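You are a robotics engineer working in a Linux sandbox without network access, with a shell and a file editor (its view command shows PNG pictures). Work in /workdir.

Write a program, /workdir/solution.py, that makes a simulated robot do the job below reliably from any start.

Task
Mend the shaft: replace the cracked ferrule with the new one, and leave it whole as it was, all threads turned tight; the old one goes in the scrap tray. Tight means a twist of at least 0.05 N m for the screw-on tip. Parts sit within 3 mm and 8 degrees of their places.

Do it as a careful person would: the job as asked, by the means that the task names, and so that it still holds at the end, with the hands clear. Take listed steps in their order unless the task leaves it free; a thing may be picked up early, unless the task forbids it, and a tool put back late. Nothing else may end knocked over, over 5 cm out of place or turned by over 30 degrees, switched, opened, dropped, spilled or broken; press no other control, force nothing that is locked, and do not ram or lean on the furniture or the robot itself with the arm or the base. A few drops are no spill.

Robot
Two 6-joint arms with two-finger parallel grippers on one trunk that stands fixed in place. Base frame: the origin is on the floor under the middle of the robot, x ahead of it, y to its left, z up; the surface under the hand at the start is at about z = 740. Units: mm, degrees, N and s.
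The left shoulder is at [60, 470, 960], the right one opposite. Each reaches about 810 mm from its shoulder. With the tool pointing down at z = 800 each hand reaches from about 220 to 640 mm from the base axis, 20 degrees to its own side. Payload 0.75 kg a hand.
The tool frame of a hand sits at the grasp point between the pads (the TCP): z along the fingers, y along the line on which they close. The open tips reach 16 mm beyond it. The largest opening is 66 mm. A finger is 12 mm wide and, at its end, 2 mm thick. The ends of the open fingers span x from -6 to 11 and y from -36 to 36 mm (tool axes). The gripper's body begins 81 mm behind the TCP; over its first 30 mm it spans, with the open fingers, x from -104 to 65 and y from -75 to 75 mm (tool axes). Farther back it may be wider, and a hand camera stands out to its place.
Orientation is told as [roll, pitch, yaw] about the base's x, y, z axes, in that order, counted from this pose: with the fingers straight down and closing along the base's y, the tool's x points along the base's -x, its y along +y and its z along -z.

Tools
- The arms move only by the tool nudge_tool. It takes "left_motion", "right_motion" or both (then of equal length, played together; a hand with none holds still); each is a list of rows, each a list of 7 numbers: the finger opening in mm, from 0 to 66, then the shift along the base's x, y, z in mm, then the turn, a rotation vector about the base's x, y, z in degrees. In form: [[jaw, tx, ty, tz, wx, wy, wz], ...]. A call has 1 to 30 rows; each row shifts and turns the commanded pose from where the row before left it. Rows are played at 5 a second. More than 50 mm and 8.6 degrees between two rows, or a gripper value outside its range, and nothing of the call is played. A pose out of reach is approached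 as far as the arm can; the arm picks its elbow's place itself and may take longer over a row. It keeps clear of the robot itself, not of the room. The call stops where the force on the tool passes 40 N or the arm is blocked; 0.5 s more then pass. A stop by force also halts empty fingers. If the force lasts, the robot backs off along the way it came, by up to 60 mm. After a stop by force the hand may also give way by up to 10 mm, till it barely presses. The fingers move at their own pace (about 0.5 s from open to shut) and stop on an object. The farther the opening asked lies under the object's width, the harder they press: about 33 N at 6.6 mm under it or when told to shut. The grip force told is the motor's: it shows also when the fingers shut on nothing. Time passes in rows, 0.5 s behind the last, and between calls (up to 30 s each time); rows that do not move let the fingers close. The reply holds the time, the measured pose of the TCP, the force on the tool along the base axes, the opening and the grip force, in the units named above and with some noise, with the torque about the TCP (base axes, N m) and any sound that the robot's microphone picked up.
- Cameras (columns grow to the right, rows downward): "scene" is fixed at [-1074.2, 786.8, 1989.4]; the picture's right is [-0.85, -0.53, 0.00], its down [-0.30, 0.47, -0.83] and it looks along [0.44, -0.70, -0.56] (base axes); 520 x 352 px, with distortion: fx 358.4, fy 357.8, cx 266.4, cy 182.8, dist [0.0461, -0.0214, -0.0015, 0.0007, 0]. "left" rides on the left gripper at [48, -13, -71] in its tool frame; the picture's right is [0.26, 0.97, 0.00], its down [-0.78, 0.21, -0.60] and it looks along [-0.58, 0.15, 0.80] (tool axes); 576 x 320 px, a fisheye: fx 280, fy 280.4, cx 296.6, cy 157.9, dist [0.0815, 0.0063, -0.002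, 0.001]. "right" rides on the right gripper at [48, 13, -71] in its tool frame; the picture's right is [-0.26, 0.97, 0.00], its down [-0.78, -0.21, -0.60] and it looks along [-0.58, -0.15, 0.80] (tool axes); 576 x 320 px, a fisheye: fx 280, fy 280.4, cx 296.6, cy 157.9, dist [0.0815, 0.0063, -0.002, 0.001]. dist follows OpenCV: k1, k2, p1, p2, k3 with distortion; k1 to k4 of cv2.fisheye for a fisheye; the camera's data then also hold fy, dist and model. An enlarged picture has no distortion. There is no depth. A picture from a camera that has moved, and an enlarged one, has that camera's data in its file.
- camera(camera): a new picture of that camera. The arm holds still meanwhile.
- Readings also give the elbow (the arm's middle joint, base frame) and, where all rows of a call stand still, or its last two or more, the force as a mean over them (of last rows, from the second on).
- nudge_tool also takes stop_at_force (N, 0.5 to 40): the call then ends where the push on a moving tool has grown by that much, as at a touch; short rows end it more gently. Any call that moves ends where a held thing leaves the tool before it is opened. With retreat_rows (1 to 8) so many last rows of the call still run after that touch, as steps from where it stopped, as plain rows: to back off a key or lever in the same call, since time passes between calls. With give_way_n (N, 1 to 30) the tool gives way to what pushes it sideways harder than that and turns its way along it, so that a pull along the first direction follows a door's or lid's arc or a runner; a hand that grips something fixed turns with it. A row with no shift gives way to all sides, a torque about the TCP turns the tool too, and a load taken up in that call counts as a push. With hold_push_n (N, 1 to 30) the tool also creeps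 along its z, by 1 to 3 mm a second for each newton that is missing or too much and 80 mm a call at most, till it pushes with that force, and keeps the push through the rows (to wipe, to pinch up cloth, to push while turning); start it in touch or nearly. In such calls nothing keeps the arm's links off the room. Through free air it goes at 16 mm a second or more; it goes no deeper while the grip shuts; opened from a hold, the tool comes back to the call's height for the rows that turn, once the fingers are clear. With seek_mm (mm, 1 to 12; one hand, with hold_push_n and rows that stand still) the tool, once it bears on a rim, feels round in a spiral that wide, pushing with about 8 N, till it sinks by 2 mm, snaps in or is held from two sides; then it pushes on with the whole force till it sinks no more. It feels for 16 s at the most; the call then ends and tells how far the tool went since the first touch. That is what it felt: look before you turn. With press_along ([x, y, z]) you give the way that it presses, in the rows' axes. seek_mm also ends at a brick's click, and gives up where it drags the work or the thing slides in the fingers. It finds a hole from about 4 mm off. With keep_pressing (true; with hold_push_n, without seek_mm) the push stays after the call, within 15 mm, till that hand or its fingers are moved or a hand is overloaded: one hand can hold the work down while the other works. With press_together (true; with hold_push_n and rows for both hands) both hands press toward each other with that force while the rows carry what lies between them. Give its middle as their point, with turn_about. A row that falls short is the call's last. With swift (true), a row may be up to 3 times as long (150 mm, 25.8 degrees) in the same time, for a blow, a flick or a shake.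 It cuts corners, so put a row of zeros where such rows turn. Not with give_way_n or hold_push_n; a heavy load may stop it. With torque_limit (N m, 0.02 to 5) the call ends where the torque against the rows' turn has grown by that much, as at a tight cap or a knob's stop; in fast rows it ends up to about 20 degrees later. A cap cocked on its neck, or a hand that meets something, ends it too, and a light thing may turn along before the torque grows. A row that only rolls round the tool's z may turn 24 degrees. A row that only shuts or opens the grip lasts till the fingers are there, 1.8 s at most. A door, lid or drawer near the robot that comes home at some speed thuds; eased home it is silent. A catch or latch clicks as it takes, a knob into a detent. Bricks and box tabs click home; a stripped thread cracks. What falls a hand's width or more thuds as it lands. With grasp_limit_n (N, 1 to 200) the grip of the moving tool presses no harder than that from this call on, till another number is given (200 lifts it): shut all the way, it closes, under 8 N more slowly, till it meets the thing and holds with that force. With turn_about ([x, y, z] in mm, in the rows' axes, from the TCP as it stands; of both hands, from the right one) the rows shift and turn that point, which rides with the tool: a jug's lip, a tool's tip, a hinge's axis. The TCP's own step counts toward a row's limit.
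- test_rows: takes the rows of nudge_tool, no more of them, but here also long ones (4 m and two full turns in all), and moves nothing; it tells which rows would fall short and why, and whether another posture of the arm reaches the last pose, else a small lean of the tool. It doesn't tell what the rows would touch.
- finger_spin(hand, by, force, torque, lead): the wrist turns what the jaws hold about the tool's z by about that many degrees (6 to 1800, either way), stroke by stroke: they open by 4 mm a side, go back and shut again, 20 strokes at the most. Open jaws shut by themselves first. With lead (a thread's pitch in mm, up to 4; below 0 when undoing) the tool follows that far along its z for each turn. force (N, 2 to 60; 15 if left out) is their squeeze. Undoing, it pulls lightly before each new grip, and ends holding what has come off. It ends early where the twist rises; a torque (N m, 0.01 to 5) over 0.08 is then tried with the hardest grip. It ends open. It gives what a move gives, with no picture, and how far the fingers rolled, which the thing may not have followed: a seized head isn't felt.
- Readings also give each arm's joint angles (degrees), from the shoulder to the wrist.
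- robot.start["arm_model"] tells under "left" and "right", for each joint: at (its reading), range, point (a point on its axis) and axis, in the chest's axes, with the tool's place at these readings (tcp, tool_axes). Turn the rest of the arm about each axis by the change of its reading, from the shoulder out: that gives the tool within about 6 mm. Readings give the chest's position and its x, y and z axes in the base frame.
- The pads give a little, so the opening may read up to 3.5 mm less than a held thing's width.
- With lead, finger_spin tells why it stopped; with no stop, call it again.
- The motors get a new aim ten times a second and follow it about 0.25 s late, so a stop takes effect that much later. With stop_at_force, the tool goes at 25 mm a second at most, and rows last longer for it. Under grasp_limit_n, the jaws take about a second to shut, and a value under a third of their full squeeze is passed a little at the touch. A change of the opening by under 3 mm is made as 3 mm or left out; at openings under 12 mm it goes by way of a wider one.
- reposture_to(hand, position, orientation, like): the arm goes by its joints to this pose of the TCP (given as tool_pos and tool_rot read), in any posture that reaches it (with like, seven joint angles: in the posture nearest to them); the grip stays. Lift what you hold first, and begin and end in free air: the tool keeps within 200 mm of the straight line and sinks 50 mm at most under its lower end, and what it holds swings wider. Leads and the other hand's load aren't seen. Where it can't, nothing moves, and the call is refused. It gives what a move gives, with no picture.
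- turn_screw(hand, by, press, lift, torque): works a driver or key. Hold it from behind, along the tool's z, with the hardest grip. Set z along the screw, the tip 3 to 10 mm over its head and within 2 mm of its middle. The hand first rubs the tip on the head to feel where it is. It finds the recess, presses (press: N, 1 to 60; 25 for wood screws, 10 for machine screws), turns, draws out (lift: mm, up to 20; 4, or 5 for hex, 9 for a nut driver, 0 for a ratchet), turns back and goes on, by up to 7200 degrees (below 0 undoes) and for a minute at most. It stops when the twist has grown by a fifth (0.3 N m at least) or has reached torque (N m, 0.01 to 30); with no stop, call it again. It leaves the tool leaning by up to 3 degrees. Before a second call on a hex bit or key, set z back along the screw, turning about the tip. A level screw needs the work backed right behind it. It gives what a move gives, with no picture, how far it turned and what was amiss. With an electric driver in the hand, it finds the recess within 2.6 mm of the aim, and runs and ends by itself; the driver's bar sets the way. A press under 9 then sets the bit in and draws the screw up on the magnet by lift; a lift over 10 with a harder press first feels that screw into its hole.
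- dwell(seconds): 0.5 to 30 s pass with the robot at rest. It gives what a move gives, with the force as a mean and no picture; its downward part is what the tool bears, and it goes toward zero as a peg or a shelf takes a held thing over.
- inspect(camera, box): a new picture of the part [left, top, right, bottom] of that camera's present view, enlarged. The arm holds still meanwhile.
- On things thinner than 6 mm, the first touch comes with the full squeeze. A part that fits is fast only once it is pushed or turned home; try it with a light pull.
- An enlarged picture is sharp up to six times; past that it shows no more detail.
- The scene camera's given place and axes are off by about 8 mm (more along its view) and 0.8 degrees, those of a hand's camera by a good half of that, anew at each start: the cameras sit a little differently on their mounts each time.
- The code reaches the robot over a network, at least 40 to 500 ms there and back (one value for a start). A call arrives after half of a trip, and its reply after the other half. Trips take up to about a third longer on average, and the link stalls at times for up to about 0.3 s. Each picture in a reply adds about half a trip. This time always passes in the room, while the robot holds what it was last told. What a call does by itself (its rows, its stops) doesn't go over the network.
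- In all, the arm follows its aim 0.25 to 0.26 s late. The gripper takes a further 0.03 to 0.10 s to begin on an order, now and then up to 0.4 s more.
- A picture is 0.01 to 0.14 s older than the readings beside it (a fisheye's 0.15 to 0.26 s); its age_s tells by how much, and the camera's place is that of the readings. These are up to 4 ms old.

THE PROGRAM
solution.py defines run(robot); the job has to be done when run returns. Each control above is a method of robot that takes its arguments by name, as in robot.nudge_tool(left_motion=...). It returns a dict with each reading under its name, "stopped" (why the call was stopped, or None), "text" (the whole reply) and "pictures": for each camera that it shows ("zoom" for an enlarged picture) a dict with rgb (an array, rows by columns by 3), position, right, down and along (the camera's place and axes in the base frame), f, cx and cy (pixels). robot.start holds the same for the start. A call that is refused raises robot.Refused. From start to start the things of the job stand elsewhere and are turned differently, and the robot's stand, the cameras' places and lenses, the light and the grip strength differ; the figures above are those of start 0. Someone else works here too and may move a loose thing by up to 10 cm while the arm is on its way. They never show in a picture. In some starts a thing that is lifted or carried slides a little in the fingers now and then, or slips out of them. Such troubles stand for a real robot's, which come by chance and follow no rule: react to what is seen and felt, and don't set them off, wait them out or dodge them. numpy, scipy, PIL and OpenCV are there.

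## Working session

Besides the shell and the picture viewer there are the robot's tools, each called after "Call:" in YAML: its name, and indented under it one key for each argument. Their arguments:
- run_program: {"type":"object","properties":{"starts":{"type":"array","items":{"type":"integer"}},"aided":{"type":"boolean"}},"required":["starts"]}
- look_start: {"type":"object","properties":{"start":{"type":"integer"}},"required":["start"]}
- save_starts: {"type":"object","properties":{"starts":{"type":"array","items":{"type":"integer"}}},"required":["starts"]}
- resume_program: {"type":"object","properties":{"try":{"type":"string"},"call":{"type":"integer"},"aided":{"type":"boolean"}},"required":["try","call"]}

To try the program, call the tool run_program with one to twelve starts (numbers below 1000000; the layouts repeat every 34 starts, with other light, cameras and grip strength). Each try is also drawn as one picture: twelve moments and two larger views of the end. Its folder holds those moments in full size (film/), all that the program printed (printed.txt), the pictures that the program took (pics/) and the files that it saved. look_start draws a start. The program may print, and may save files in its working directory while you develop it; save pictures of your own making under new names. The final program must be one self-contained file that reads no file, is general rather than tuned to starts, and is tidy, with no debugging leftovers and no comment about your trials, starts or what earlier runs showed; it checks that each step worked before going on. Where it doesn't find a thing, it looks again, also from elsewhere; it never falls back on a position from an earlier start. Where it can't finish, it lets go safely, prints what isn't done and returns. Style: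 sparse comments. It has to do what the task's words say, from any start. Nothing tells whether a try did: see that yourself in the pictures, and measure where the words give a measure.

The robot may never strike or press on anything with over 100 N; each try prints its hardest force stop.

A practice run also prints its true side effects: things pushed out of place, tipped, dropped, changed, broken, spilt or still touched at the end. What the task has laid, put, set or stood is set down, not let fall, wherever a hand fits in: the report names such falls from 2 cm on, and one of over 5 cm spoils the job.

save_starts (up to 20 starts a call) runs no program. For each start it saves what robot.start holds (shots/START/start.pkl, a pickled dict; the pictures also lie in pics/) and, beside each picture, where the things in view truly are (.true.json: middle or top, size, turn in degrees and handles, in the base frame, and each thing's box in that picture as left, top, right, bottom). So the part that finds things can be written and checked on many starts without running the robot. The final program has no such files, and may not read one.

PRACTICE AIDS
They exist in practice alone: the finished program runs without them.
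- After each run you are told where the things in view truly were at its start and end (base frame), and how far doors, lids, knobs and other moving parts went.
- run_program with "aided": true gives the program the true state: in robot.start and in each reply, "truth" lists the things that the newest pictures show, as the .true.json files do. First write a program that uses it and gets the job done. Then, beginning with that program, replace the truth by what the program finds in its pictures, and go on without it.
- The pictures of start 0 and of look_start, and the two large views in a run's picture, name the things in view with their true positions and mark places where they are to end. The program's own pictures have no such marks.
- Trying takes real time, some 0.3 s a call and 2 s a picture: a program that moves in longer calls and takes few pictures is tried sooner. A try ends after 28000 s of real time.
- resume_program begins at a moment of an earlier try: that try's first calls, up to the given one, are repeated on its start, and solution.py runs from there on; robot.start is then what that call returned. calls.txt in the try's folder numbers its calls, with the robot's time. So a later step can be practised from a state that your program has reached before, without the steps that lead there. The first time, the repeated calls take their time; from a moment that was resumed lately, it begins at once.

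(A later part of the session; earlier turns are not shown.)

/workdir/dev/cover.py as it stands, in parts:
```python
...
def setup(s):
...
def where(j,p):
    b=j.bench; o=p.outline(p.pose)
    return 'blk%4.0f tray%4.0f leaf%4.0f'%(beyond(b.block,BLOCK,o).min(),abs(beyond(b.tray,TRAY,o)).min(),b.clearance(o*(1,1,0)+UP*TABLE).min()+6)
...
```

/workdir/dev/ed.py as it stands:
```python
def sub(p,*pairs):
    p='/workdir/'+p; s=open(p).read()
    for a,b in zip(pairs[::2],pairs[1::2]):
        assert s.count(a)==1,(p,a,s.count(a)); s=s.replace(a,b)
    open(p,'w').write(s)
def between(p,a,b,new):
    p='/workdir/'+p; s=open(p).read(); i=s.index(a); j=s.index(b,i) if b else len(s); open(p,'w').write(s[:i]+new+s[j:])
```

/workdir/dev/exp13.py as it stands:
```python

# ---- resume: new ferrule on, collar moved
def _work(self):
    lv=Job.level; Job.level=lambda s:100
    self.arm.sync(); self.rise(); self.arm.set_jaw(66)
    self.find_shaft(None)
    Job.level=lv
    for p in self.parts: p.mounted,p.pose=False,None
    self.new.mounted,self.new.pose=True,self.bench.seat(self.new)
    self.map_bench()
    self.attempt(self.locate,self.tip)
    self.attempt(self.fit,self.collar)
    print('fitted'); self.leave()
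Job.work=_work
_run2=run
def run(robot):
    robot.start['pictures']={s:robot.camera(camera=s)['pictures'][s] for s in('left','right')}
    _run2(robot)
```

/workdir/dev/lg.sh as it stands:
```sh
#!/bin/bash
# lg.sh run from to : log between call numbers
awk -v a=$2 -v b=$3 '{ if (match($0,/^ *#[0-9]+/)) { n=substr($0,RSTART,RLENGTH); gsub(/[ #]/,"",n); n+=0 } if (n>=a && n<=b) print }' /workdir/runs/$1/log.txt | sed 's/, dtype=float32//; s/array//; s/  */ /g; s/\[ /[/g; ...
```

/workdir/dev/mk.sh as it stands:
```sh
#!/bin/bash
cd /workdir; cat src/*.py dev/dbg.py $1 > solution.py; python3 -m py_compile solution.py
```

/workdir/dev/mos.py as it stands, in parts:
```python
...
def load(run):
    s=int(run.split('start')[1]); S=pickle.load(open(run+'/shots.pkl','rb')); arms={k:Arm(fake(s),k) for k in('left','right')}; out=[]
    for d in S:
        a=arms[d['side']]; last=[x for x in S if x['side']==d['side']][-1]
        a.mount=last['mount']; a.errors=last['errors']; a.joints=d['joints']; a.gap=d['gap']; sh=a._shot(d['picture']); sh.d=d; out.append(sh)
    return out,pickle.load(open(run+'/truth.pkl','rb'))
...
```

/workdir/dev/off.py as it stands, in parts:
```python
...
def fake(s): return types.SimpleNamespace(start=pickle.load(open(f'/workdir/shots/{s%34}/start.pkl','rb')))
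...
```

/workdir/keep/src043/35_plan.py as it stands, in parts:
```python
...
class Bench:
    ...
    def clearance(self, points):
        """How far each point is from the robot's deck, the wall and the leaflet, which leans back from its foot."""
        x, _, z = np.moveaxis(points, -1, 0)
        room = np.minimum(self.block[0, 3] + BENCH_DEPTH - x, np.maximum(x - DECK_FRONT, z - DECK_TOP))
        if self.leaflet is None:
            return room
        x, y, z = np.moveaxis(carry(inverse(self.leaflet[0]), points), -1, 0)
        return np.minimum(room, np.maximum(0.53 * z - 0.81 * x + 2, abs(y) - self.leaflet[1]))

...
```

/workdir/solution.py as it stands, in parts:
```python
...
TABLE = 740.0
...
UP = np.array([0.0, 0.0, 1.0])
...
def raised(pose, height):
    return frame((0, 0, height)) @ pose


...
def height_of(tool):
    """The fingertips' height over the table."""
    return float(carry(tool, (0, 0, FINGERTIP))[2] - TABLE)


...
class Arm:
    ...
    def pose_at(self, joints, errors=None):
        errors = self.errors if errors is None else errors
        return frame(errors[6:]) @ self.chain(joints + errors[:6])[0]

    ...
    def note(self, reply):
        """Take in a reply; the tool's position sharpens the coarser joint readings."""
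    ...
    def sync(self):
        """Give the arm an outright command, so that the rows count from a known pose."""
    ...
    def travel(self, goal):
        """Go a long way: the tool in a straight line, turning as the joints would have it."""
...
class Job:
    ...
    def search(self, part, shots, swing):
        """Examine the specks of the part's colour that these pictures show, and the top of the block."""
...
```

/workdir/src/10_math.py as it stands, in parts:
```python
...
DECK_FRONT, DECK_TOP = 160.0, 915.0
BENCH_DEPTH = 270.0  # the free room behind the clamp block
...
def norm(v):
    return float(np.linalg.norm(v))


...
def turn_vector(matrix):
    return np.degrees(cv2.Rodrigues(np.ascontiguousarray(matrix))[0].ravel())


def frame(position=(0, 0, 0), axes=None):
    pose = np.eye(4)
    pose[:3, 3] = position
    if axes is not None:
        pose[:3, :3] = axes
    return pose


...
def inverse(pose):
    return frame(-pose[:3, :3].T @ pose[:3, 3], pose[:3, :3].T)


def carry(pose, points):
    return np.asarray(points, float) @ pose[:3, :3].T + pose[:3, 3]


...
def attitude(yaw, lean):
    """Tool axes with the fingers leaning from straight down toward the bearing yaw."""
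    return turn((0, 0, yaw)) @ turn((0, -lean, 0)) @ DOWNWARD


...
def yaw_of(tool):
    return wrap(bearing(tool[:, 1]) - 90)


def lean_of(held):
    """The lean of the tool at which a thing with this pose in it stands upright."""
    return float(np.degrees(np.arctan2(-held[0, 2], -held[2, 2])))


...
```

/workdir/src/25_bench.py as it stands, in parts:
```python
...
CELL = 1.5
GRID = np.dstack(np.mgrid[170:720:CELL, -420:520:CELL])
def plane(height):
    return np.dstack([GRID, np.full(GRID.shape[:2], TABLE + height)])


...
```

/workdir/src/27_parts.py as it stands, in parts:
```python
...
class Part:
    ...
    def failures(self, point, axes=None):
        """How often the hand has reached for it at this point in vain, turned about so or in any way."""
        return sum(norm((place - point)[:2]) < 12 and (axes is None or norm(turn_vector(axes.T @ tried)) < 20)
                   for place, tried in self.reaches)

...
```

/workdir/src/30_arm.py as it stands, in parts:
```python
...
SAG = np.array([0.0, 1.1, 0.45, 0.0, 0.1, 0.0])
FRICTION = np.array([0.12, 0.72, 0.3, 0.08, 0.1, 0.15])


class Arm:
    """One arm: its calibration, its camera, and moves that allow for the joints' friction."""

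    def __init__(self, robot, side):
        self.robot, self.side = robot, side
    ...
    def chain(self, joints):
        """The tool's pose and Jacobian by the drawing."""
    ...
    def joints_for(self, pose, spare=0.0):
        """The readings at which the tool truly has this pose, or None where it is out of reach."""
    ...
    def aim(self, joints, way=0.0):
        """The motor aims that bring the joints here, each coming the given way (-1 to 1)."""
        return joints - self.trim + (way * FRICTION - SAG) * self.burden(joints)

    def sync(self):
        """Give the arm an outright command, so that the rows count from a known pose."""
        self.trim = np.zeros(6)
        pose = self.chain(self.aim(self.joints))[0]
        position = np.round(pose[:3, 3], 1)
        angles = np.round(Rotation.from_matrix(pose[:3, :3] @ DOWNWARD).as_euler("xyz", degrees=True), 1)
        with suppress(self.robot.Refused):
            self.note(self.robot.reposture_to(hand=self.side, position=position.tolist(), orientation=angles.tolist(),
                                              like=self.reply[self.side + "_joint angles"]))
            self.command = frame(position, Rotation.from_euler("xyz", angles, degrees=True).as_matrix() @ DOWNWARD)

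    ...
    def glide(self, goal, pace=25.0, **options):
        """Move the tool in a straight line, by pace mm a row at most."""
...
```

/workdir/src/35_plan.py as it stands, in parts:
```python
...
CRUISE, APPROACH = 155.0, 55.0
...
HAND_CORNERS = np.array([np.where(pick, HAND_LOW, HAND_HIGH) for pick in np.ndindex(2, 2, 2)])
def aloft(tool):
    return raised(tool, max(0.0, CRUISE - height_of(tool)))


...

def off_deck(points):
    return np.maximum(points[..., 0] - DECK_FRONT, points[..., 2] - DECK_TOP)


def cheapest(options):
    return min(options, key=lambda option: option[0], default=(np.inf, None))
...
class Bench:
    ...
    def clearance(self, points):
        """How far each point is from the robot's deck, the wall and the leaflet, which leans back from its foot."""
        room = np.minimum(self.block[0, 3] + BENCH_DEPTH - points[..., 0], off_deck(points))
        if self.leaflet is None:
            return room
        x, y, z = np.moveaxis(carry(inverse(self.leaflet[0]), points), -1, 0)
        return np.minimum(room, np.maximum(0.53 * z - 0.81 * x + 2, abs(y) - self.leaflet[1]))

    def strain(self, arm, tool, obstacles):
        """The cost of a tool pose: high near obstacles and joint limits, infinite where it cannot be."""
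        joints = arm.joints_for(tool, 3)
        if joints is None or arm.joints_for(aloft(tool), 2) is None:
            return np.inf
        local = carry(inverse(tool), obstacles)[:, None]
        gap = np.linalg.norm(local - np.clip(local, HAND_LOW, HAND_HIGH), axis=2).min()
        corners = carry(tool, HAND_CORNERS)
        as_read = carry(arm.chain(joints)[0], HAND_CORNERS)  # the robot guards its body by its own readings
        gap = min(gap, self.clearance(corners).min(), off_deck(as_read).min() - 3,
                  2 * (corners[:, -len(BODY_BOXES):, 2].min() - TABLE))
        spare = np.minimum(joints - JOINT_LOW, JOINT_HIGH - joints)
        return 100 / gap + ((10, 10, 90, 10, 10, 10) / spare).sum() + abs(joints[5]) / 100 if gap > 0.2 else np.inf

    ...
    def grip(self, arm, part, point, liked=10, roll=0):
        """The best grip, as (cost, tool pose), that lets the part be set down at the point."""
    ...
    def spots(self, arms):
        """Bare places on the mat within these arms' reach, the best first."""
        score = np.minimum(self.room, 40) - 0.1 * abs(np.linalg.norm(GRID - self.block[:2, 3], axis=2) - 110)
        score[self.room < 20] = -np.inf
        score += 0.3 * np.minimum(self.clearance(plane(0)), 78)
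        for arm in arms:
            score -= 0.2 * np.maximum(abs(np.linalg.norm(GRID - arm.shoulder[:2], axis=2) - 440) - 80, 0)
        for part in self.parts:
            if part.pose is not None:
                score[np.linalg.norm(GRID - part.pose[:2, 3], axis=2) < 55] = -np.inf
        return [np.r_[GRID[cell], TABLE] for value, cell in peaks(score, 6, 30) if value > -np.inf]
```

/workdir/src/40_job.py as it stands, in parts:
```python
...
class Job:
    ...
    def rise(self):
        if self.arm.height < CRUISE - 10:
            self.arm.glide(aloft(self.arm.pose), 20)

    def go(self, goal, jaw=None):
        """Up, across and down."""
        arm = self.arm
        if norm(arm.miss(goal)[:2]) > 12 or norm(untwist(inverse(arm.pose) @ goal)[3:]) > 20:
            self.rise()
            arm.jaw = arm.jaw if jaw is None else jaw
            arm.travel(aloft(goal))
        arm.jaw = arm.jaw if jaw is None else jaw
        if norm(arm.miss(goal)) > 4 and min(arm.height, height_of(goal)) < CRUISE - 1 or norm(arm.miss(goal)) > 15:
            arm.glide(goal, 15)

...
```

```bash
cd /workdir && dev/lg.sh 046_start216 303 331 | cut -c1-170; grep "#316\|#317\|#331" runs/046_start216/log.txt | cut -c100-400; grep -n "STANCE\|MAP\|> set_down" runs/046_start216/log.txt | cut -c1-200
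```

```text
 #303 516s l [-174.75 74.19 155.86] y-115 l7.9 F [1.07 -2.74 -0.59] M [0.07, 0.03, 0.02] g 49.6 0.1 
 FIND #304 tip 0.77 [186.62 108.29 745.17] tilt 0.0 col1 cr0 
 < examine True
 < search True
 > park tip
 > pick tip [193.91 108.29 759.57]
 #305 525s l [-167.12 46.67 154.77] y180 l44.5 F [-1.78 2.33 0.17] M [-0.02, -0.07, 0.01] g 27.8 0.1 
 #306 528s l [-166.85 48.59 64.53] y-180 l44.4 F [0.4 -1.2 0.9] M [0.04, 0.01, -0.07] g 27.8 0.1 
 > see_loose tip
 FIND #307 tip 0.86 [187.31 106.88 745.49] tilt 0.0 col1 cr0 
 #308 530s l [-187.82 44.86 29.] y180 l44.9 F [-0.2 0. 0.7] M [0.07, 0.05, -0.07] g 27.8 0.1 
 > see_loose tip
 FIND #309 tip 0.66 [187.62 107.1 745.59] tilt 0.0 col1 cr1 
 #310 532s l [-191.51 45.6 23.73] y180 l44.7 F [0.78 -0.05 0.92] M [0.06, 0.02, -0.07] g 27.8 0.0 
 #311 534s l [-200.43 45.38 11.08] y180 l45.2 F [0.3 -0.8 0.5] M [0.08, 0.05, -0.03] g 27.8 0.2 
 #312 535s l [-202.55 44.56 8.25] y-180 l45.1 F [0.5 0.1 0.] M [0.06, 0.04, -0.08] g 27.8 0.0 
 #313 536s l [-202.74 44.22 7.92] y-180 l45.0 F [1.5 -1.8 -0.9] M [0.02, 0.0, -0.04] g 27.8 0.0 
 #314 537s l [-202.73 45.01 7.84] y-180 l45.0 F [1.4 -1.2 -2.2] M [-0.01, -0.01, 0.02] g 27.8 0.0 
 #315 539s l [-202.54 46.13 8.12] y-180 l45.1 F [1.09 -1.84 -0.94] M [0.03, 0.05, 0.0] g 12.2 17.4 
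 HOLD [5.08 0. 14.47] 45.12
 #316 540s l [-203.56 47.4 12.01] y-180 l45.5 F [0.8 -2. -3.5] M [-0.04, -0.04, 0.05] g 12.2 17.3 left hand out of reach, approached as far as the arm can: row 2 (row 2: 
 TROUBLE the left arm stopped: it fell short
> recover tip
 #317 542s l [-202.26 47.32 15.64] y-180 l45.1 F [1.6 -2.1 -2.3] M [-0.01, -0.01, 0.02] g 12.2 18.4 left hand out of reach, approached as far as the arm can: row 2 (row 2
 TROUBLE the left arm stopped: it fell short
> recover tip
 #318 542s l [-202.26 47.41 15.92] y-180 l45.1 F [1.6 -3. -2.5] M [-0.04, 0.02, 0.04] g 12.2 17.0 left hand out of reach, approached as far as the arm can: row 1 (row 1: 
 TROUBLE the left arm stopped: it fell short
> recover tip
 #319 544s l [-202.27 47.41 16.12] y-180 l45.1 F [1.3 -2.4 -2.4] M [-0.04, 0.01, 0.01] g 12.2 17.8 left hand out of reach, approached as far as the arm can: row 2 (row 2:
 TROUBLE the left arm stopped: it fell short
> recover tip
 #320 544s l [-202.26 47.32 16.24] y-180 l45.0 F [1.8 -2.5 -1.9] M [-0.04, -0.02, 0.01] g 12.2 17.7 left hand out of reach, approached as far as the arm can: row 1 (row 1
 TROUBLE the left arm stopped: it fell short
> recover tip
 #321 545s l [-202.24 47.42 16.34] y-180 l45.1 F [2. -1.3 -0.9] M [0.0, -0.04, 0.06] g 12.2 17.1 left hand out of reach, approached as far as the arm can: row 1 (row 1: t
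 TROUBLE the left arm stopped: it fell short
> recover tip
 #322 546s l [-202.34 47.45 16.42] y-180 l45.0 F [1.5 -2.4 -1.7] M [-0.03, 0.0, 0.04] g 12.2 17.1 left hand out of reach, approached as far as the arm can: row 1 (row 1: 
 TROUBLE the left arm stopped: it fell short
> leave
 > put_away
 > is_bare [276.5 76.5 740.] (-0.04, -0.03) 18
 #323 548s l [-202.34 47.55 16.62] y-180 l45.0 F [1.8 -2.8 -1.6] M [-0.03, 0.03, 0.02] g 12.2 16.9 left hand out of reach, approached as far as the arm can: row 1 (row 1:
 TROUBLE the left arm stopped: it fell short
 > lower [194.47 109.09 751.32] 3 0
 #324 549s l [-201.85 47.15 17.04] y-180 l45.0 F [-1. 1.2 0.8] M [-0.02, -0.03, 0.04] g 12.2 17.1 
 #325 551s l [-201.07 46.11 16.28] y-180 l44.7 F [0.4 0.6 1.] M [0.04, 0.0, -0.02] g 12.2 17.6 
 #326 553s l [-200.6 45.65 13.1] y-180 l44.5 F [-0.4 0.7 2.] M [0.05, 0.04, -0.02] g 12.2 17.1 
 #327 555s l [-200.69 45.83 9.91] y-180 l44.5 F [-1.7 2.2 0.8] M [0.03, 0.04, -0.07] g 12.2 17.6 
 #328 557s l [-198.73 42.87 10.2] y-180 l44.2 F [-0.2 -0.1 0.5] M [0.05, 0.07, -0.05] g 12.2 17.5 
 #329 560s l [-200.21 44.08 8.17] y-179 l44.7 F [-0.5 1.6 10.5] M [-0.01, -0.03, 0.02] g 12.2 17.1 
 < lower 8.17
 #330 561s l [-200.8 44.63 6.33] y-179 l45.0 F [0.63 0.02 6.35] M [0.08, -0.03, -0.04] g 23.0 0.1 
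 #331 562s l [-200.6 43.57 13.32] y-179 l45.1 F [2. -2.2 -1.7] M [0.0, -0.06, 0.02] g 23.0 0.1 left hand out of reach, approached as far as the arm can: row 2 (row 2: the
 TROUBLE the left arm stopped: it fell short
TRIM [([0.09, 0.07, -0.16, -0.16, -0.28, -0.23]), array([-0.19, -0.13, 0.12, 0.03, -0.14, -0.19])]
2.2 17.3 left hand out of reach, approached as far as the arm can: row 2 (row 2: the arm would meet the robot's body; short by 12.0 mm and 0.0 degrees)
 18.4 left hand out of reach, approached as far as the arm can: row 2 (row 2: the arm would meet the robot's body; short by 16.0 mm and 0.0 degrees)
.1 left hand out of reach, approached as far as the arm can: row 2 (row 2: the arm would meet the robot's body; short by 14.0 mm and 0.0 degrees)
15:STANCE (0, np.float64(-171.46482747733256), np.float64(68.53517252266742)) [385.49  61.57 740.  ] -0.63 [-0.36 -1.14  1.09  3.04 -0.23 -1.07 13.95  8.62 -2.97]
28:  MAP tray (array([372.5, -96. ]), '', -68) [561.75  29.96]
148:  > set_down [276.85  75.96 758.82] [276.5  76.5 740. ]
182:  > set_down [292.25   4.02 759.52] [291.5   4.5 740. ]
221:  > set_down [371.13 -93.71 769.09] [372.5 -96.  744. ]
246:  MAP tray (array([371. , -94.5]), '', -68) [559.62  33.95]
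414:    MAP tray (array([372.5, -96. ]), '', -68) [559.95  33.28]
```

```bash
cd /workdir && dev/lg.sh 046_start221 200 240 | cut -c1-150
```

```text
 #201 362s l [25.21 44.24 152.06] y-105 l27.7 F [5.17 -5.37 0.03] M [-0.01, -0.04, 0.0] g 40.0 0.2 
 BLOCK #202 0.78 [0.77 1.84 -0.11 -1.26 -1.68 -0.09]
 > pick new ferrule [323.16 182.81 764.97]
 #203 365s l [-100.34 230.91 156.38] y-45 l0.2 F [2.47 -2.45 -0.14] M [-0.02, 0.01, 0.02] g 26.0 0.0 
 #204 368s l [-100.56 230.97 64.6] y-45 l0.1 F [0.5 0.5 1.1] M [0.07, 0.05, 0.0] g 26.0 0.1 
 > see_loose new ferrule
 FIND #205 new ferrule 0.82 [318.04 188.27 746.45] tilt 0.0 col1 cr0 
 #206 370s l [-103.54 233.55 32.62] y-45 l0.3 F [1.5 -0.3 0.6] M [0.05, 0.06, 0.03] g 26.0 0.0 
 > see_loose new ferrule
 FIND #207 new ferrule 0.82 [318.16 188.08 746.63] tilt 0.0 col1 cr0 
 #208 372s l [-104.92 234.48 27.95] y-45 l-0.2 F [-1.14 1.03 1.06] M [0.03, 0.0, 0.05] g 26.0 0.0 
 #209 374s l [-102.36 233.93 5.9] y-45 l0.0 F [0.3 0.7 1.2] M [0.01, 0.08, 0.0] g 26.0 0.0 
 #210 375s l [-102.42 233.8 5.44] y-45 l0.0 F [-0.1 1.9 7.7] M [0.03, 0.13, -0.03] g 25.7 0.2 
 #211 376s l [-102.38 233.66 5.44] y-45 l0.1 F [-1. 1.4 9.7] M [0.04, 0.13, -0.03] g 25.7 0.1 
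 #212 378s l [-102.54 233.47 5.26] y-45 l0.1 F [-1.1 2. 12.1] M [0.01, 0.2, -0.03] g 26.0 0.0 
 TROUBLE something is in the left arm's way
> recover new ferrule
 #213 379s l [-101.57 233.91 5.32] y-45 l0.3 F [-0.22 2.42 14.08] M [-0.03, 0.21, -0.07] g 29.7 0.1 
 #214 381s l [-102.29 232.46 151.6] y-45 l0.2 F [0. 0.1 -1.9] M [-0.05, -0.06, -0.01] g 29.9 0.0 
 #215 382s l [-102.02 231.93 151.82] y-45 l0.3 F [0.6 -1.8 -0.1] M [0.06, 0.05, 0.01] g 29.9 0.0 
 > check_shaft new ferrule
 #216 386s l [-143.74 469.75 303.08] y-0 l0.1 F [0.24 0.2 -1.13] M [-0.04, -0.03, 0.0] g 29.9 0.0 
 #217 391s r [-13.29 -40.09 154.71] y49 l25.9 F [-2.19 -1.99 0.6] M [-0.09, 0.05, 0.02] g 49.1 0.0 
 #218 392s r [-13.3 -38.93 152.11] y49 l25.9 F [-0.1 0.4 1.3] M [-0.09, 0.07, 0.02] g 49.1 0.0 
 BLOCK #219 0.96 [-0.59 -0.19 0.15 0.28 -0.25 0.09]
 LIFT #219 new ferrule None sup 0.25 col0 cr0 
 #220 396s r [13.67 -38.88 154.85] y89 l25.8 F [-3.31 -2.37 0.16] M [0.0, -0.08, -0.03] g 49.1 0.0 
 #221 397s r [13.77 -38.26 151.32] y89 l25.8 F [0.2 -0.4 0.6] M [-0.1, 0.05, 0.03] g 49.1 0.1 
 BLOCK #222 0.89 [-0.25 -0.32 -0.2 0.38 0.04 0.21]
 LIFT #222 new ferrule None sup 0.23 col0 cr0 
> fit new ferrule
 > fetch new ferrule [424.8 -48.68 820.] ..
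 > locate new ferrule
 > examine new ferrule [318.16 188.08 746.63] 0
 #223 401s r [-126.42 156.66 153.85] y69 l23.9 F [-2.22 -4.78 -0.25] M [0.05, 0.0, 0.0] g 49.1 0.0 
 #224 403s r [-121.31 155.78 153.64] y69 l23.9 F [-3.7 -4.9 -1.1] M [0.06, -0.02, -0.01] g 49.1 0.0 
 FIND #225 new ferrule 0.93 [319.79 185.56 752.35] tilt 0.0 col1 cr0 
 < examine True
 > park new ferrule
 #226 414s r [-143.19 -370.43 303.91] y-0 l0.1 F [0.22 0.07 -1.53] M [0.07, -0.08, 0.0] g 49.1 0.1 
 > pick new ferrule [323.36 184.61 765.35]
 #227 418s l [-101.84 231.92 155.29] y-15 l-0.3 F [-1.78 1.82 0.05] M [0.07, 0.03, 0.03] g 26.0 0.0 
 #228 421s l [-100.68 232.88 65.95] y-15 l0.3 F [0.3 -0.3 1.9] M [0.04, 0.05, 0.02] g 26.0 0.0 
 > see_loose new ferrule
 FIND #229 new ferrule 0.87 [317.81 188.29 746.99] tilt 0.0 col1 cr0 
 #230 423s l [-102.69 235.56 32.24] y-15 l0.4 F [0.2 -1. 1.6] M [0.07, 0.04, -0.03] g 26.0 0.1 
 > see_loose new ferrule
 FIND #231 new ferrule 0.87 [317.99 188.05 747.01] tilt 0.0 col1 cr0 
 #232 425s l [-103.06 235.91 27.83] y-15 l-0.0 F [-1.9 1.88 1.19] M [-0.03, -0.01, 0.04] g 26.0 0.1 
 #233 427s l [-103.34 235.57 7.02] y-15 l-0.1 F [-0.3 -0.7 1.5] M [0.03, 0.08, 0.04] g 26.0 0.1 
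 #234 428s l [-102.98 235.37 5.34] y-15 l0.0 F [-0.6 0.9 3.8] M [0.01, 0.05, 0.02] g 25.7 0.0 
 #235 430s l [-103.92 233.72 5.41] y-15 l0.2 F [-0.58 0.33 6.58] M [-0.11, -0.02, 0.01] g 12.1 16.0 
 HOLD [3.58 0. 14.38] 0.21
 #236 432s l [-104.68 234.97 151.04] y-15 l-0.2 F [-0.9 -1.3 -2.5] M [-0.06, -0.08, -0.01] g 12.1 15.9 
 HELD #237 0.75 [2.98 0.16 15.] 0.66 tilt 0.82 
 > put_away
 > is_bare [257. -7.5 740.] (-0.04, -0.03) 18
 #238 436s l [-167.18 71.61 153.92] y-67 l4.0 F [-1.25 3.23 -0.3] M [-0.1, -0.05, 0.04] g 12.1 16.4 
 < is_bare True
 > set_down [259.35 -9.04 765.04] [257. -7.5 740.]
 #240 439s l [-166.5 38.47 155.37] y-30 l0.7 F [-1.52 3.91 -0.7] M [-0.1, 0.03, 0.0] g 12.1 15.9 
```

```bash
cd /workdir && cat dev/off.py | head -30; python3 - <<'EOF'
import sys,pickle; sys.path.insert(0,'dev')
from off import *
np.set_printoptions(precision=1,suppress=True,linewidth=160)
S=pickle.load(open('runs/046_start216/shots.pkl','rb'))
s=S[-1]; r=fake(12); r.Refused=KeyError; a=Arm(r,'left'); a.errors=s['errors']
for h in (8,16.4,60):
    tip=s['block'][:3,3]+(-202.3,47.45,h); A=attitude(180,45); tool=frame(tip-A[:,2]*16,A)
    j=a.joints_for(tool); P=a.chain(j)[0]; c=carry(P,HAND_CORNERS)
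    print(j,P[:3,3],lean_of(inverse(P)),yaw_of(P)); d=off_deck(c); print(d.min(0)[[0,-5,-4,-3,-2,-1]]); print(c[:,-3][np.argsort(c[:,-3,0])[:4]])
EOF
```

```text
import pickle,glob,types,numpy as np
np.set_printoptions(precision=2,suppress=True,linewidth=200)
for _f in sorted(glob.glob('/workdir/src/*.py')): exec(compile(open(_f).read(),_f,'exec'))
def fake(s): return types.SimpleNamespace(start=pickle.load(open(f'/workdir/shots/{s%34}/start.pkl','rb')))
def shots_of(run):
    S=pickle.load(open(f'/workdir/runs/{run}/shots.pkl','rb')); st=fake(int(run.split('start')[1])); arms={s:Arm(st,s) for s in('left','right')}
    files=sorted(f for f in glob.glob(f'/workdir/runs/{run}/pics/*.png') if not f.split('/')[-1].startswith('000'))
    files.sort(key=lambda f:int(f.split('/')[-1].split('_')[0])); num={s['n']:f for s,f in zip(S,files)}
    def get(n):
        s=next(x for x in S if x['n']==n); a=arms[s['side']]; a.joints,a.gap,a.mount,a.errors,a.held=s['joints'],s['gap'],s['mount'],s['errors'],s['held']
        im=cv2.imread(num[n])
        return a._shot(dict(s['picture'],rgb=im[...,::-1])),a,s
    return get,S,num
[  55.1   46.4   92.1   33.6   75.2 -144.6] [184.  105.  754.5] 43.464642784594 178.2004700292922
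[11.2 26.6 61.3  6.5 80.3 69.6]
[[166.5  75.9 898.8]
 [168.  123.9 900.6]
 [198.1  73.7 932.1]
 [199.6 121.6 934. ]]
[  55.1   45.2   92.4   33.5   75.9 -144. ] [184.1 104.9 762.9] 43.43439918626328 178.23499806368682
[11.3 26.7 61.4  6.5 80.4 69.7]
[[166.5  75.8 907.1]
 [168.  123.7 909. ]
 [198.1  73.5 940.5]
 [199.6 121.5 942.3]]
[  55.1   39.4   93.1   32.8   80.  -140.9] [184.7 104.4 806.2] 43.27138619844934 178.44049946484154
[12.  27.4 62.1 35.3 81.  70.2]
[[166.8  75.  950.3]
 [168.1 122.9 952.2]
 [198.3  72.7 983.7]
 [199.6 120.7 985.7]]
```

```bash
cd /workdir && cat > dev/exp14.py <<'EOF'

def run(robot):
    import re,pickle
    a=Arm(robot,'left'); a.sync(); out=[]; shown=0
    for yaw in (-175,-135,-90,-45,0,45):
      for lean in (-35,-15,0,20,45):
        A=attitude(yaw,lean)
        j=a.joints_for(frame(np.array((340,100,TABLE+190))-A[:,2]*16,A),2)
        if j is None: continue
        try: a.travel(a.pose_at(j))
        except Trouble as t: print(yaw,lean,t); a.sync(); continue
        for h in (5,30,60,100,155):
            dz=h-height_of(a.command)
            r=robot.test_rows(left_motion=[[26,0,0,float(dz),0,0,0]]+[[26,-10,0,0,0,0,0]]*26)
            t=r['text']
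            if shown<2: print(t[:500]); shown+=1
            out.append((yaw,lean,h,raised(a.command,dz),t))
    pickle.dump(out,open('guard.pkl','wb'))
EOF
cat src/*.py dev/exp14.py > solution.py
```

```text
(no output)
```

Call:
resume_program:
  try: "046_start216"
  call: 0
  aided: true

```text
refused: call: 1 to 331 in that try
```

Call:
resume_program:
  try: "046_start216"
  call: 1

```text
start 216: the program crashed; ended at 1 s after 0 calls; force stops 0; side effects: none; picture: runs/047_start216/film.png
truly, at the start (base frame, mm): new ferrule middle [451.0, 127.0, 750.0], turned -81.0 degrees; brass collar middle [378.0, 55.0, 844.0], turned -90.0 degrees; screw-on tip middle [378.0, 55.0, 854.0], turned -90.0 degrees; cracked ferrule middle [378.0, 55.0, 830.0], turned -90.0 degrees; scrap top [366.0, -100.0, 744.0], turned -70.0 degrees; tip parts board middle [335.0, 189.0, 747.0], turned -64.0 degrees; scrap tray middle [366.0, -100.0, 752.0], turned -70.0 degrees; green tip tin middle [338.0, 450.0, 749.0], turned -90.0 degrees; ferrule leaflet middle [651.0, 35.0, 873.0], turned -86.0 degrees; card box right side middle [352.0, 552.0, 741.0], turned to 0.0 degrees (shut 90.0, open 0.0)
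truly, at the end (base frame, mm): new ferrule middle [451.0, 127.0, 750.0], turned -81.0 degrees; brass collar middle [378.0, 55.0, 844.0], turned -90.0 degrees; screw-on tip middle [378.0, 55.0, 854.0], turned -90.0 degrees; cracked ferrule middle [378.0, 55.0, 830.0], turned -90.0 degrees; scrap top [366.0, -100.0, 744.0], turned -70.0 degrees; tip parts board middle [335.0, 189.0, 747.0], turned -64.0 degrees; scrap tray middle [366.0, -100.0, 752.0], turned -70.0 degrees; green tip tin middle [338.0, 450.0, 749.0], turned -90.0 degrees; ferrule leaflet middle [651.0, 35.0, 873.0], turned -86.0 degrees; card box right side middle [352.0, 552.0, 741.0], turned to 0.0 degrees (shut 90.0, open 0.0)
truly, parts that move: card box right side turns from 90 (shut) to 0 (open) degrees: 0 at the start, 0 to 0 on the way, 0 at the end
Traceback (most recent call last):
  File "solution.py", line 1680, in run
    a=Arm(robot,'left'); a.sync(); out=[]; shown=0
  File "solution.py", line 599, in __init__
    picture = robot.start["pictures"][side]
              ~~~~~~~~~~~~~~~~~~~~~~~^^^^^^
KeyError: 'left'
```

```bash
cd /workdir && sed -i "s/^    import re,pickle/    import re,pickle\n    robot.start['pictures']={'left':robot.camera(camera='left')['pictures']['left']}/" dev/exp14.py && cat src/*.py dev/exp14.py > solution.py
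```

```text
(no output)
```

Call:
resume_program:
  try: "046_start216"
  call: 1

```text
start 216: the program ran to its end; ended at 66 s after 99 calls; force stops 0; side effects: none; picture: runs/048_start216/film.png
truly, at the start (base frame, mm): new ferrule middle [451.0, 127.0, 750.0], turned -81.0 degrees; brass collar middle [378.0, 55.0, 844.0], turned -90.0 degrees; screw-on tip middle [378.0, 55.0, 854.0], turned -90.0 degrees; cracked ferrule middle [378.0, 55.0, 830.0], turned -90.0 degrees; scrap top [366.0, -100.0, 744.0], turned -70.0 degrees; tip parts board middle [335.0, 189.0, 747.0], turned -64.0 degrees; scrap tray middle [366.0, -100.0, 752.0], turned -70.0 degrees; green tip tin middle [338.0, 450.0, 749.0], turned -90.0 degrees; ferrule leaflet middle [651.0, 35.0, 873.0], turned -86.0 degrees; card box right side middle [352.0, 552.0, 741.0], turned to 0.0 degrees (shut 90.0, open 0.0)
truly, at the end (base frame, mm): new ferrule middle [451.0, 127.0, 750.0], turned -81.0 degrees; brass collar middle [378.0, 55.0, 844.0], turned -90.0 degrees; screw-on tip middle [378.0, 55.0, 854.0], turned -90.0 degrees; cracked ferrule middle [378.0, 55.0, 830.0], turned -90.0 degrees; scrap top [366.0, -100.0, 744.0], turned -70.0 degrees; tip parts board middle [335.0, 189.0, 747.0], turned -64.0 degrees; scrap tray middle [366.0, -100.0, 752.0], turned -70.0 degrees; ferrule leaflet middle [651.0, 35.0, 873.0], turned -86.0 degrees; green tip tin middle [338.0, 450.0, 749.0], turned -90.0 degrees
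truly, parts that move: card box right side turns from 90 (shut) to 0 (open) degrees: 0 at the start, 0 to 0 on the way, 0 at the end
left hand would fall short: row 1, 2, 3, 4, 5, 6, 7, 8, 9, 10, 11, 12, 13, 14, 15, 16, 17, 18, 19, 20, 21, 22, 23, 24, 25, 26, 27 (row 1: the arm would meet the robot's body; short by 55.0 mm and 0.0 degrees; no clear posture reaches the last pose from here)
left hand would fall short: row 1, 2, 3, 4, 5, 6, 7, 8, 9, 10, 11, 12, 13, 14, 15, 16, 17, 18, 19, 20, 21, 22, 23, 24, 25, 26, 27 (row 1: the arm would meet the robot's body; short by 28.0 mm and 0.0 degrees; no clear posture reaches the last pose from here)
-135 -35 the left arm stopped: it fell short
-90 -15 the left arm stopped: it fell short
-90 0 the left arm stopped: it fell short
-90 20 the left arm stopped: it fell short
-90 45 the left arm stopped: it fell short
-45 -15 the left arm stopped: it fell short
-45 0 the left arm stopped: it fell short
-45 20 the left arm stopped: it fell short
0 -35 the left arm stopped: it fell short
0 -15 the left arm stopped: it fell short
0 0 the left arm stopped: it fell short
0 20 the left arm stopped: it fell short
0 45 the left arm stopped: it fell short
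45 -35 the left arm stopped: it fell short
45 -15 the left arm stopped: it fell short
45 0 the left arm stopped: it fell short
45 20 the left arm stopped: it fell short
45 45 the left arm stopped: it fell short
```

```bash
cd /workdir && cat > dev/exp14.py <<'EOF'

def run(robot):
    import re,pickle
    robot.start['pictures']={'left':robot.camera(camera='left')['pictures']['left']}
    a=Arm(robot,'left'); a.sync(); out=[]
    for yaw in (-175,-135,-90,-45,0,45):
      for lean in (-35,-15,0,20,45):
        A=attitude(yaw,lean); P=frame(np.array((340,180,TABLE+190))-A[:,2]*16,A)
        P[0,3]+=230-carry(P,HAND_CORNERS)[...,0].min()
        j=a.joints_for(P,2)
        if j is None: continue
        try: a.travel(a.pose_at(j))
        except Trouble as t:
            print(yaw,lean,t); a.note(robot.nudge_tool(left_motion=[[26,40,0,0,0,0,0]]*2)); print(a.reply['stopped']); a.sync(); continue
        for h in (5,30,60,100,155):
            dz=h-height_of(a.command)
            r=robot.test_rows(left_motion=[[26,0,0,float(dz),0,0,0]]+[[26,-10,0,0,0,0,0]]*26)
            out.append((yaw,lean,h,raised(a.command,dz),r['text']))
    pickle.dump(out,open('guard.pkl','wb'))
EOF
cat src/*.py dev/exp14.py > solution.py
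cat > dev/guard.py <<'EOF'
import sys,pickle,re; sys.path.insert(0,'/workdir/dev')
from off import *
def load(run):
    R=[]
    for yaw,lean,h,P,t in pickle.load(open(f'/workdir/runs/{run}/guard.pkl','rb')):
        m=re.search(r'\(row (\d+): ([^;]*); short by ([\d.]+)',t)
        if not m or 'body' not in m[2] or m[1]=='1': R.append((yaw,lean,h,None,m and (m[1],m[2][:14]))); continue
        Q=frame((-(int(m[1])-1)*10+float(m[3]),0,0))@P; R.append((yaw,lean,h,Q,None))
    return R
if __name__=='__main__':
    last=None
    for yaw,lean,h,Q,why in load(sys.argv[1]):
        if (yaw,lean)!=last: print(); print('%4d %3d:'%(yaw,lean),end=' '); last=(yaw,lean)
        print(why if Q is None else 'x%4.0f d%4.0f |'%(carry(Q,16*UP)[0],off_deck(carry(Q,HAND_CORNERS)).min()),end=' ')
EOF
```

```text
(no output)
```

Call:
resume_program:
  try: "046_start216"
  call: 1

```text
start 216: the program ran to its end; ended at 109 s after 177 calls; force stops 0; side effects: none; picture: runs/049_start216/film.png
truly, at the start (base frame, mm): new ferrule middle [451.0, 127.0, 750.0], turned -81.0 degrees; brass collar middle [378.0, 55.0, 844.0], turned -90.0 degrees; screw-on tip middle [378.0, 55.0, 854.0], turned -90.0 degrees; cracked ferrule middle [378.0, 55.0, 830.0], turned -90.0 degrees; scrap top [366.0, -100.0, 744.0], turned -70.0 degrees; tip parts board middle [335.0, 189.0, 747.0], turned -64.0 degrees; scrap tray middle [366.0, -100.0, 752.0], turned -70.0 degrees; green tip tin middle [338.0, 450.0, 749.0], turned -90.0 degrees; ferrule leaflet middle [651.0, 35.0, 873.0], turned -86.0 degrees; card box right side middle [352.0, 552.0, 741.0], turned to 0.0 degrees (shut 90.0, open 0.0)
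truly, at the end (base frame, mm): new ferrule middle [451.0, 127.0, 750.0], turned -81.0 degrees; brass collar middle [378.0, 55.0, 844.0], turned -90.0 degrees; screw-on tip middle [378.0, 55.0, 854.0], turned -90.0 degrees; cracked ferrule middle [378.0, 55.0, 830.0], turned -90.0 degrees; scrap top [366.0, -100.0, 744.0], turned -70.0 degrees; tip parts board middle [335.0, 189.0, 747.0], turned -64.0 degrees; ferrule leaflet middle [651.0, 35.0, 873.0], turned -86.0 degrees; scrap tray middle [366.0, -100.0, 752.0], turned -70.0 degrees; green tip tin middle [338.0, 450.0, 749.0], turned -90.0 degrees; card box right side middle [352.0, 552.0, 741.0], turned to 0.0 degrees (shut 90.0, open 0.0); card box right back ear middle [439.0, 552.0, 741.0], turned to 0.0 degrees (shut 90.0, open 0.0); card box right front ear middle [261.0, 552.0, 741.0], turned to -0.0 degrees (shut 90.0, open 0.0)
truly, parts that move: card box right side turns from 90 (shut) to 0 (open) degrees: 0 at the start, 0 to 0 on the way, 0 at the end; card box right back ear turns from 90 (shut) to 0 (open) degrees: 0 at the start, 0 to 0 on the way, 0 at the end; card box right front ear turns from 90 (shut) to 0 (open) degrees: -0 at the start, -0 to -0 on the way, -0 at the end; card box right lid wing turns from 90 (shut) to 0 (open) degrees: 0 at the start, 0 to 0 on the way, 0 at the end
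```

```bash
cd /workdir && python3 dev/guard.py 049_start216
```

```text
-175 -35: x 348 d   5 | x 348 d   5 | x 337 d  -6 | None None 
-175 -15: x 318 d   7 | x 227 d -70 | x 210 d -40 | None None 
-175   0: x 211 d -61 | x 210 d -36 | x 197 d  -6 | None None 
-175  20: x 188 d -29 | x 187 d  -4 | x 185 d  14 | x 127 d -38 | None 
-175  45: x 171 d   8 | x 183 d  20 | x 184 d  22 | x 177 d  15 | None 
-135 -35: x 312 d   6 | x 312 d   6 | x 299 d  -7 | None None 
-135 -15: x 288 d   4 | x 253 d -23 | x 236 d -38 | None None 
-135   0: x 245 d -14 | x 240 d -18 | x 226 d  -6 | None None 
-135  20: x 224 d  -4 | x 224 d  -4 | x 216 d   8 | x 197 d   3 | None 
-135  45: x 206 d  26 | x 206 d  26 | x 206 d  28 | x 200 d  22 | None 
 -90 -35: x 253 d  17 | x 253 d  17 | x 235 d  -1 | None None 
 -90 -15: x 254 d  17 | x 239 d   2 | x 231 d  -6 | None None 
 -90   0: x 254 d  16 | x 239 d   1 | x 230 d  -7 | None None 
 -90  20: x 255 d  16 | x 240 d   1 | x 234 d  -4 | x 213 d   6 | None 
 -90  45: x 256 d  17 | x 256 d  17 | x 240 d   1 | x 214 d -24 | None 
 -45 -35: x 210 d  21 | x 210 d  21 | x 209 d  20 | None None 
 -45 -15: x 229 d  14 | x 227 d  12 | x 218 d   3 | None None 
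 -45   0: x 243 d  11 | x 241 d   9 | x 225 d  -6 | None None 
 -45  20: x 267 d   6 | x 255 d  -6 | x 240 d -15 | None None 
   0 -35: x 176 d   2 | x 186 d  12 | x 186 d  12 | None None 
   0 -15: x 190 d -20 | x 190 d -20 | x 188 d -22 | None None 
   0   0: x 238 d   6 | x 208 d -24 | x 195 d -37 | None None 
   0  20: x 275 d   9 | x 268 d   2 | x 212 d -42 | x 186 d -28 | None 
   0  45: x 326 d -22 | x 295 d   3 | x 296 d   7 | x 185 d -70 | None 
  45 -35: x 212 d  20 | x 212 d  20 | x 210 d  18 | None None 
  45 -15: x 230 d  14 | x 228 d  12 | x 218 d   2 | None None 
  45   0: x 243 d  12 | x 239 d   8 | x 225 d  -5 | None None 
  45  20: x 267 d   7 | x 255 d  -5 | x 239 d -15 | x 168 d -41 | None 
  45  45: x 298 d -21 | x 295 d   4 | x 271 d -18 | x 208 d -46 | None 
```

```bash
cd /workdir && cat > /tmp/fit.py <<'EOF'
import sys; sys.path.insert(0,'/workdir/dev')
from guard import *
R=[r for r in load('049_start216') if r[3] is not None]; Q=np.array([r[3] for r in R])
def dist(P,z0,z1):
    dx=P[...,0]-160; dz=np.maximum(z0-P[...,2],P[...,2]-z1)
    return np.where((dx>0)&(dz>0),np.hypot(dx,dz),np.maximum(dx,dz))
def model(p,Q=Q):
    S=p[2:].reshape(-1,4); S=np.r_[S,S*(1,-1,1,1)]
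    P=np.einsum('nij,kj->nki',Q[:,:3,:3],S[:,:3])+Q[:,None,:3,3]
    return (dist(P,p[0],p[1])-S[:,3])
best=None; rng=np.random.default_rng(0)
p0=np.r_[820,880, 0,0,-10,25, 0,25,-55,35, 0,60,-95,35, -85,0,-115,35, 50,0,-75,30, 0,0,-160,40]
for k in range(60):
    s=least_squares(lambda p:np.r_[model(p).min(1),(p-p0)*.02],p0+rng.normal(0,10,len(p0))*(k>0),loss='soft_l1',max_nfev=100)
    if best is None or s.cost<best.cost: best=s
p=best.x; print(p[:2]); print(p[2:].reshape(-1,4)); r=model(p).min(1); print(np.percentile(r,[0,5,25,50,75,95,100]))
for x,e in zip(R,r):
    if abs(e)>5: print(x[:3],round(e,1))
EOF
python3 /tmp/fit.py
```

```text
[776.34 822.88]
[[   2.83  -34.05   10.36   26.61]
 [   0.51   39.04  -37.33   45.09]
 [   2.85   43.28  -77.21   51.38]
 [ -84.72   -6.97 -109.05   46.44]
 [  58.61    5.28  -81.26   24.82]
 [   8.63   12.28 -155.66   52.45]]
[-5.78 -4.29 -0.79 -0.03  1.12  4.03  6.74]
(-175, 20, 100) -5.5
(-135, 0, 30) 6.2
(-90, -15, 30) -5.8
(-90, 0, 30) -5.8
(-90, 20, 30) -5.4
(-45, 0, 30) 6.7
(45, 0, 30) 5.5
(45, 20, 100) -5.8
```

```bash
cd /workdir && python3 - <<'EOF'
import sys; sys.path.insert(0,'dev')
from ed import sub
sub('src/27_parts.py','norm(turn_vector(axes.T @ tried)) < 20','norm(turn_vector(axes.T @ tried)) < 40')
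sub('src/30_arm.py',
'''FRICTION = np.array([0.12, 0.72, 0.3, 0.08, 0.1, 0.15])
''','''FRICTION = np.array([0.12, 0.72, 0.3, 0.08, 0.1, 0.15])

# The robot keeps these balls round the hand (centre, radius) off the edge of its deck.
GUARD_BALLS = np.array([(x, side * y, z, radius) for side in (-1, 1) for x, y, z, radius in (
    (3, 34, 10, 22), (0, 39, -37, 40), (3, 43, -77, 46), (-85, 7, -109, 41), (9, 12, -156, 47))])
DECK_EDGE = (776.0, 823.0)
''',
'''    def sync(self):
''','''    def body_room(self, joints, lift=0.0):
        """How much nearer to its body the robot would let the hand come."""
        x, _, z = carry(raised(self.chain(self.aim(joints))[0], lift), GUARD_BALLS[:, :3]).T
        return (np.hypot(np.maximum(x - DECK_FRONT, 0), z - np.clip(z, *DECK_EDGE)) - GUARD_BALLS[:, 3]).min()

    def sync(self):
''')
sub('src/35_plan.py',
'''def off_deck(points):
    return np.maximum(points[..., 0] - DECK_FRONT, points[..., 2] - DECK_TOP)


''','',
'''        room = np.minimum(self.block[0, 3] + BENCH_DEPTH - points[..., 0], off_deck(points))
''','''        x, _, z = np.moveaxis(points, -1, 0)
        room = np.minimum(self.block[0, 3] + BENCH_DEPTH - x, np.maximum(x - DECK_FRONT, z - DECK_TOP))
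''',
'''        as_read = carry(arm.chain(joints)[0], HAND_CORNERS)  # the robot guards its body by its own readings
        gap = min(gap, self.clearance(corners).min(), off_deck(as_read).min() - 3,
''','''        gap = min(gap, self.clearance(corners).min(), max(arm.body_room(joints), 0) ** 2 / 20,
''',
'''        score += 0.3 * np.minimum(self.clearance(plane(0)), 78)
''','''        score += 0.3 * np.minimum(self.clearance(plane(0)), 78) + 0.25 * np.minimum(GRID[..., 0] - DECK_FRONT, 145)
''')
sub('src/40_job.py',
'''        if self.arm.height < CRUISE - 10:
            self.arm.glide(aloft(self.arm.pose), 20)
''','''        arm = self.arm
        if arm.height < CRUISE - 10:
            outward = 14 - min(arm.body_room(arm.joints, lift) for lift in (10, 30, 50))
            if outward > 2:
                arm.glide(frame((outward, 0, outward / 2)) @ arm.pose, 8)
            arm.glide(aloft(arm.pose), 20)
''')
EOF
awk 'length>120' src/*.py
cat > /tmp/t.py <<'EOF'
import sys; sys.path.insert(0,'/workdir/dev')
from cover import *
for s in range(34):
    j=setup(s)
    if not j: continue
    b=j.bench; o=[]
    for p in (j.tip,j.collar):
        sp=b.spots([j.worker])[0]; p.pose=frame(sp+UP*p.half); c=np.round((sp[:2]-GRID[0,0])/CELL).astype(int); o.append('%4.0f %4.0f r%2.0f'%(sp[0],sp[1]-b.block[1,3],b.room[tuple(c)]))
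    print(s,b.block[0,3],o)
j=setup(12); b=j.bench
for x in (166,172,178,185,195,210,230,260):
  for p in (j.tip,j.collar):
    for q in j.parts: q.pose=None
    p.pose=frame((x,97,TABLE+p.half)); o=[]
    for pt in (carry(b.block,UP*p.seat),b.spots([j.worker])[0]):
        c,t=b.grip(j.worker,p,pt); o.append(None if c==np.inf else '%.0f y%.0f l%.0f room%.0f'%(c,yaw_of(t),lean_of(inverse(t)),j.worker.body_room(j.worker.joints_for(t))))
    print(x,p.name,o)
EOF
python3 /tmp/t.py
```

```text
0 428.0 [' 430  110 r41', ' 308   -4 r40']
2 378.0 [' 426  -99 r46', ' 305  -51 r40']
3 428.0 [' 362   88 r43', ' 320   20 r58']
4 378.0 [' 305   22 r40', ' 420  103 r40']
5 428.0 [' 428  110 r65', ' 318  -10 r62']
6 428.0 [' 318  -10 r62', ' 476   99 r57']
8 428.0 [' 428 -110 r74', ' 374 -100 r40']
9 378.0 [' 318  -92 r43', ' 275  -58 r41']
11 378.0 [' 437  -93 r41', ' 305  -57 r40']
12 378.0 [' 454   74 r40', ' 305  -43 r51']
14 428.0 [' 318   10 r53', ' 413 -160 r40']
15 428.0 [' 318  -10 r44', ' 438 -110 r55']
18 428.0 [' 438 -110 r40', ' 386 -128 r40']
19 478.0 [' 368    0 r60', ' 366  -56 r58']
20 428.0 [' 318  -10 r62', ' 461  105 r40']
21 378.0 [' 318   92 r43', ' 305   38 r50']
22 428.0 [' 428  110 r58', ' 482  100 r69']
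23 378.0 [' 468  -62 r73', ' 424 -100 r43']
25 428.0 [' 402 -107 r43', ' 336   61 r57']
27 478.0 [' 368    0 r60', ' 383   56 r68']
28 428.0 [' 454  107 r50', ' 322   28 r64']
29 428.0 [' 320  -20 r40', ' 478  104 r40']
32 428.0 [' 318   10 r54', ' 418 -110 r62']
33 428.0 [' 418 -110 r74', ' 360  -87 r43']
166 tip [None, None]
166 collar [None, None]
172 tip [None, '230 y-180 l45 room3']
172 collar [None, '190 y-180 l45 room3']
178 tip [None, '56 y-180 l45 room8']
178 collar [None, '47 y-180 l45 room8']
185 tip [None, '33 y-180 l45 room14']
185 collar [None, '26 y-180 l45 room14']
195 tip ['62 y-180 l35 room22', '26 y-180 l40 room22']
195 collar ['57 y-180 l35 room22', '20 y-180 l40 room23']
210 tip ['22 y-180 l35 room36', '24 y-165 l40 room29']
210 collar ['17 y-180 l35 room36', '18 y-165 l40 room29']
230 tip ['19 y-180 l30 room55', '20 y-180 l30 room55']
230 collar ['15 y-180 l30 room55', '16 y-180 l30 room55']
260 tip ['11 y-120 l10 room30', '13 y-120 l10 room30']
260 collar ['11 y-120 l10 room29', '13 y-120 l10 room29']
```

```bash
cd /workdir && sed -e 's/lambda s:100/lambda s:108/; s/    self.attempt(self.locate,self.tip)/    self.collar.mounted,self.collar.pose=True,self.bench.seat(self.collar)/; s/self.attempt(self.fit,self.collar)/self.attempt(self.fit,self.tip)/' dev/exp13.py > dev/exp15.py && dev/mk.sh dev/exp15.py
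```

```text
(no output)
```

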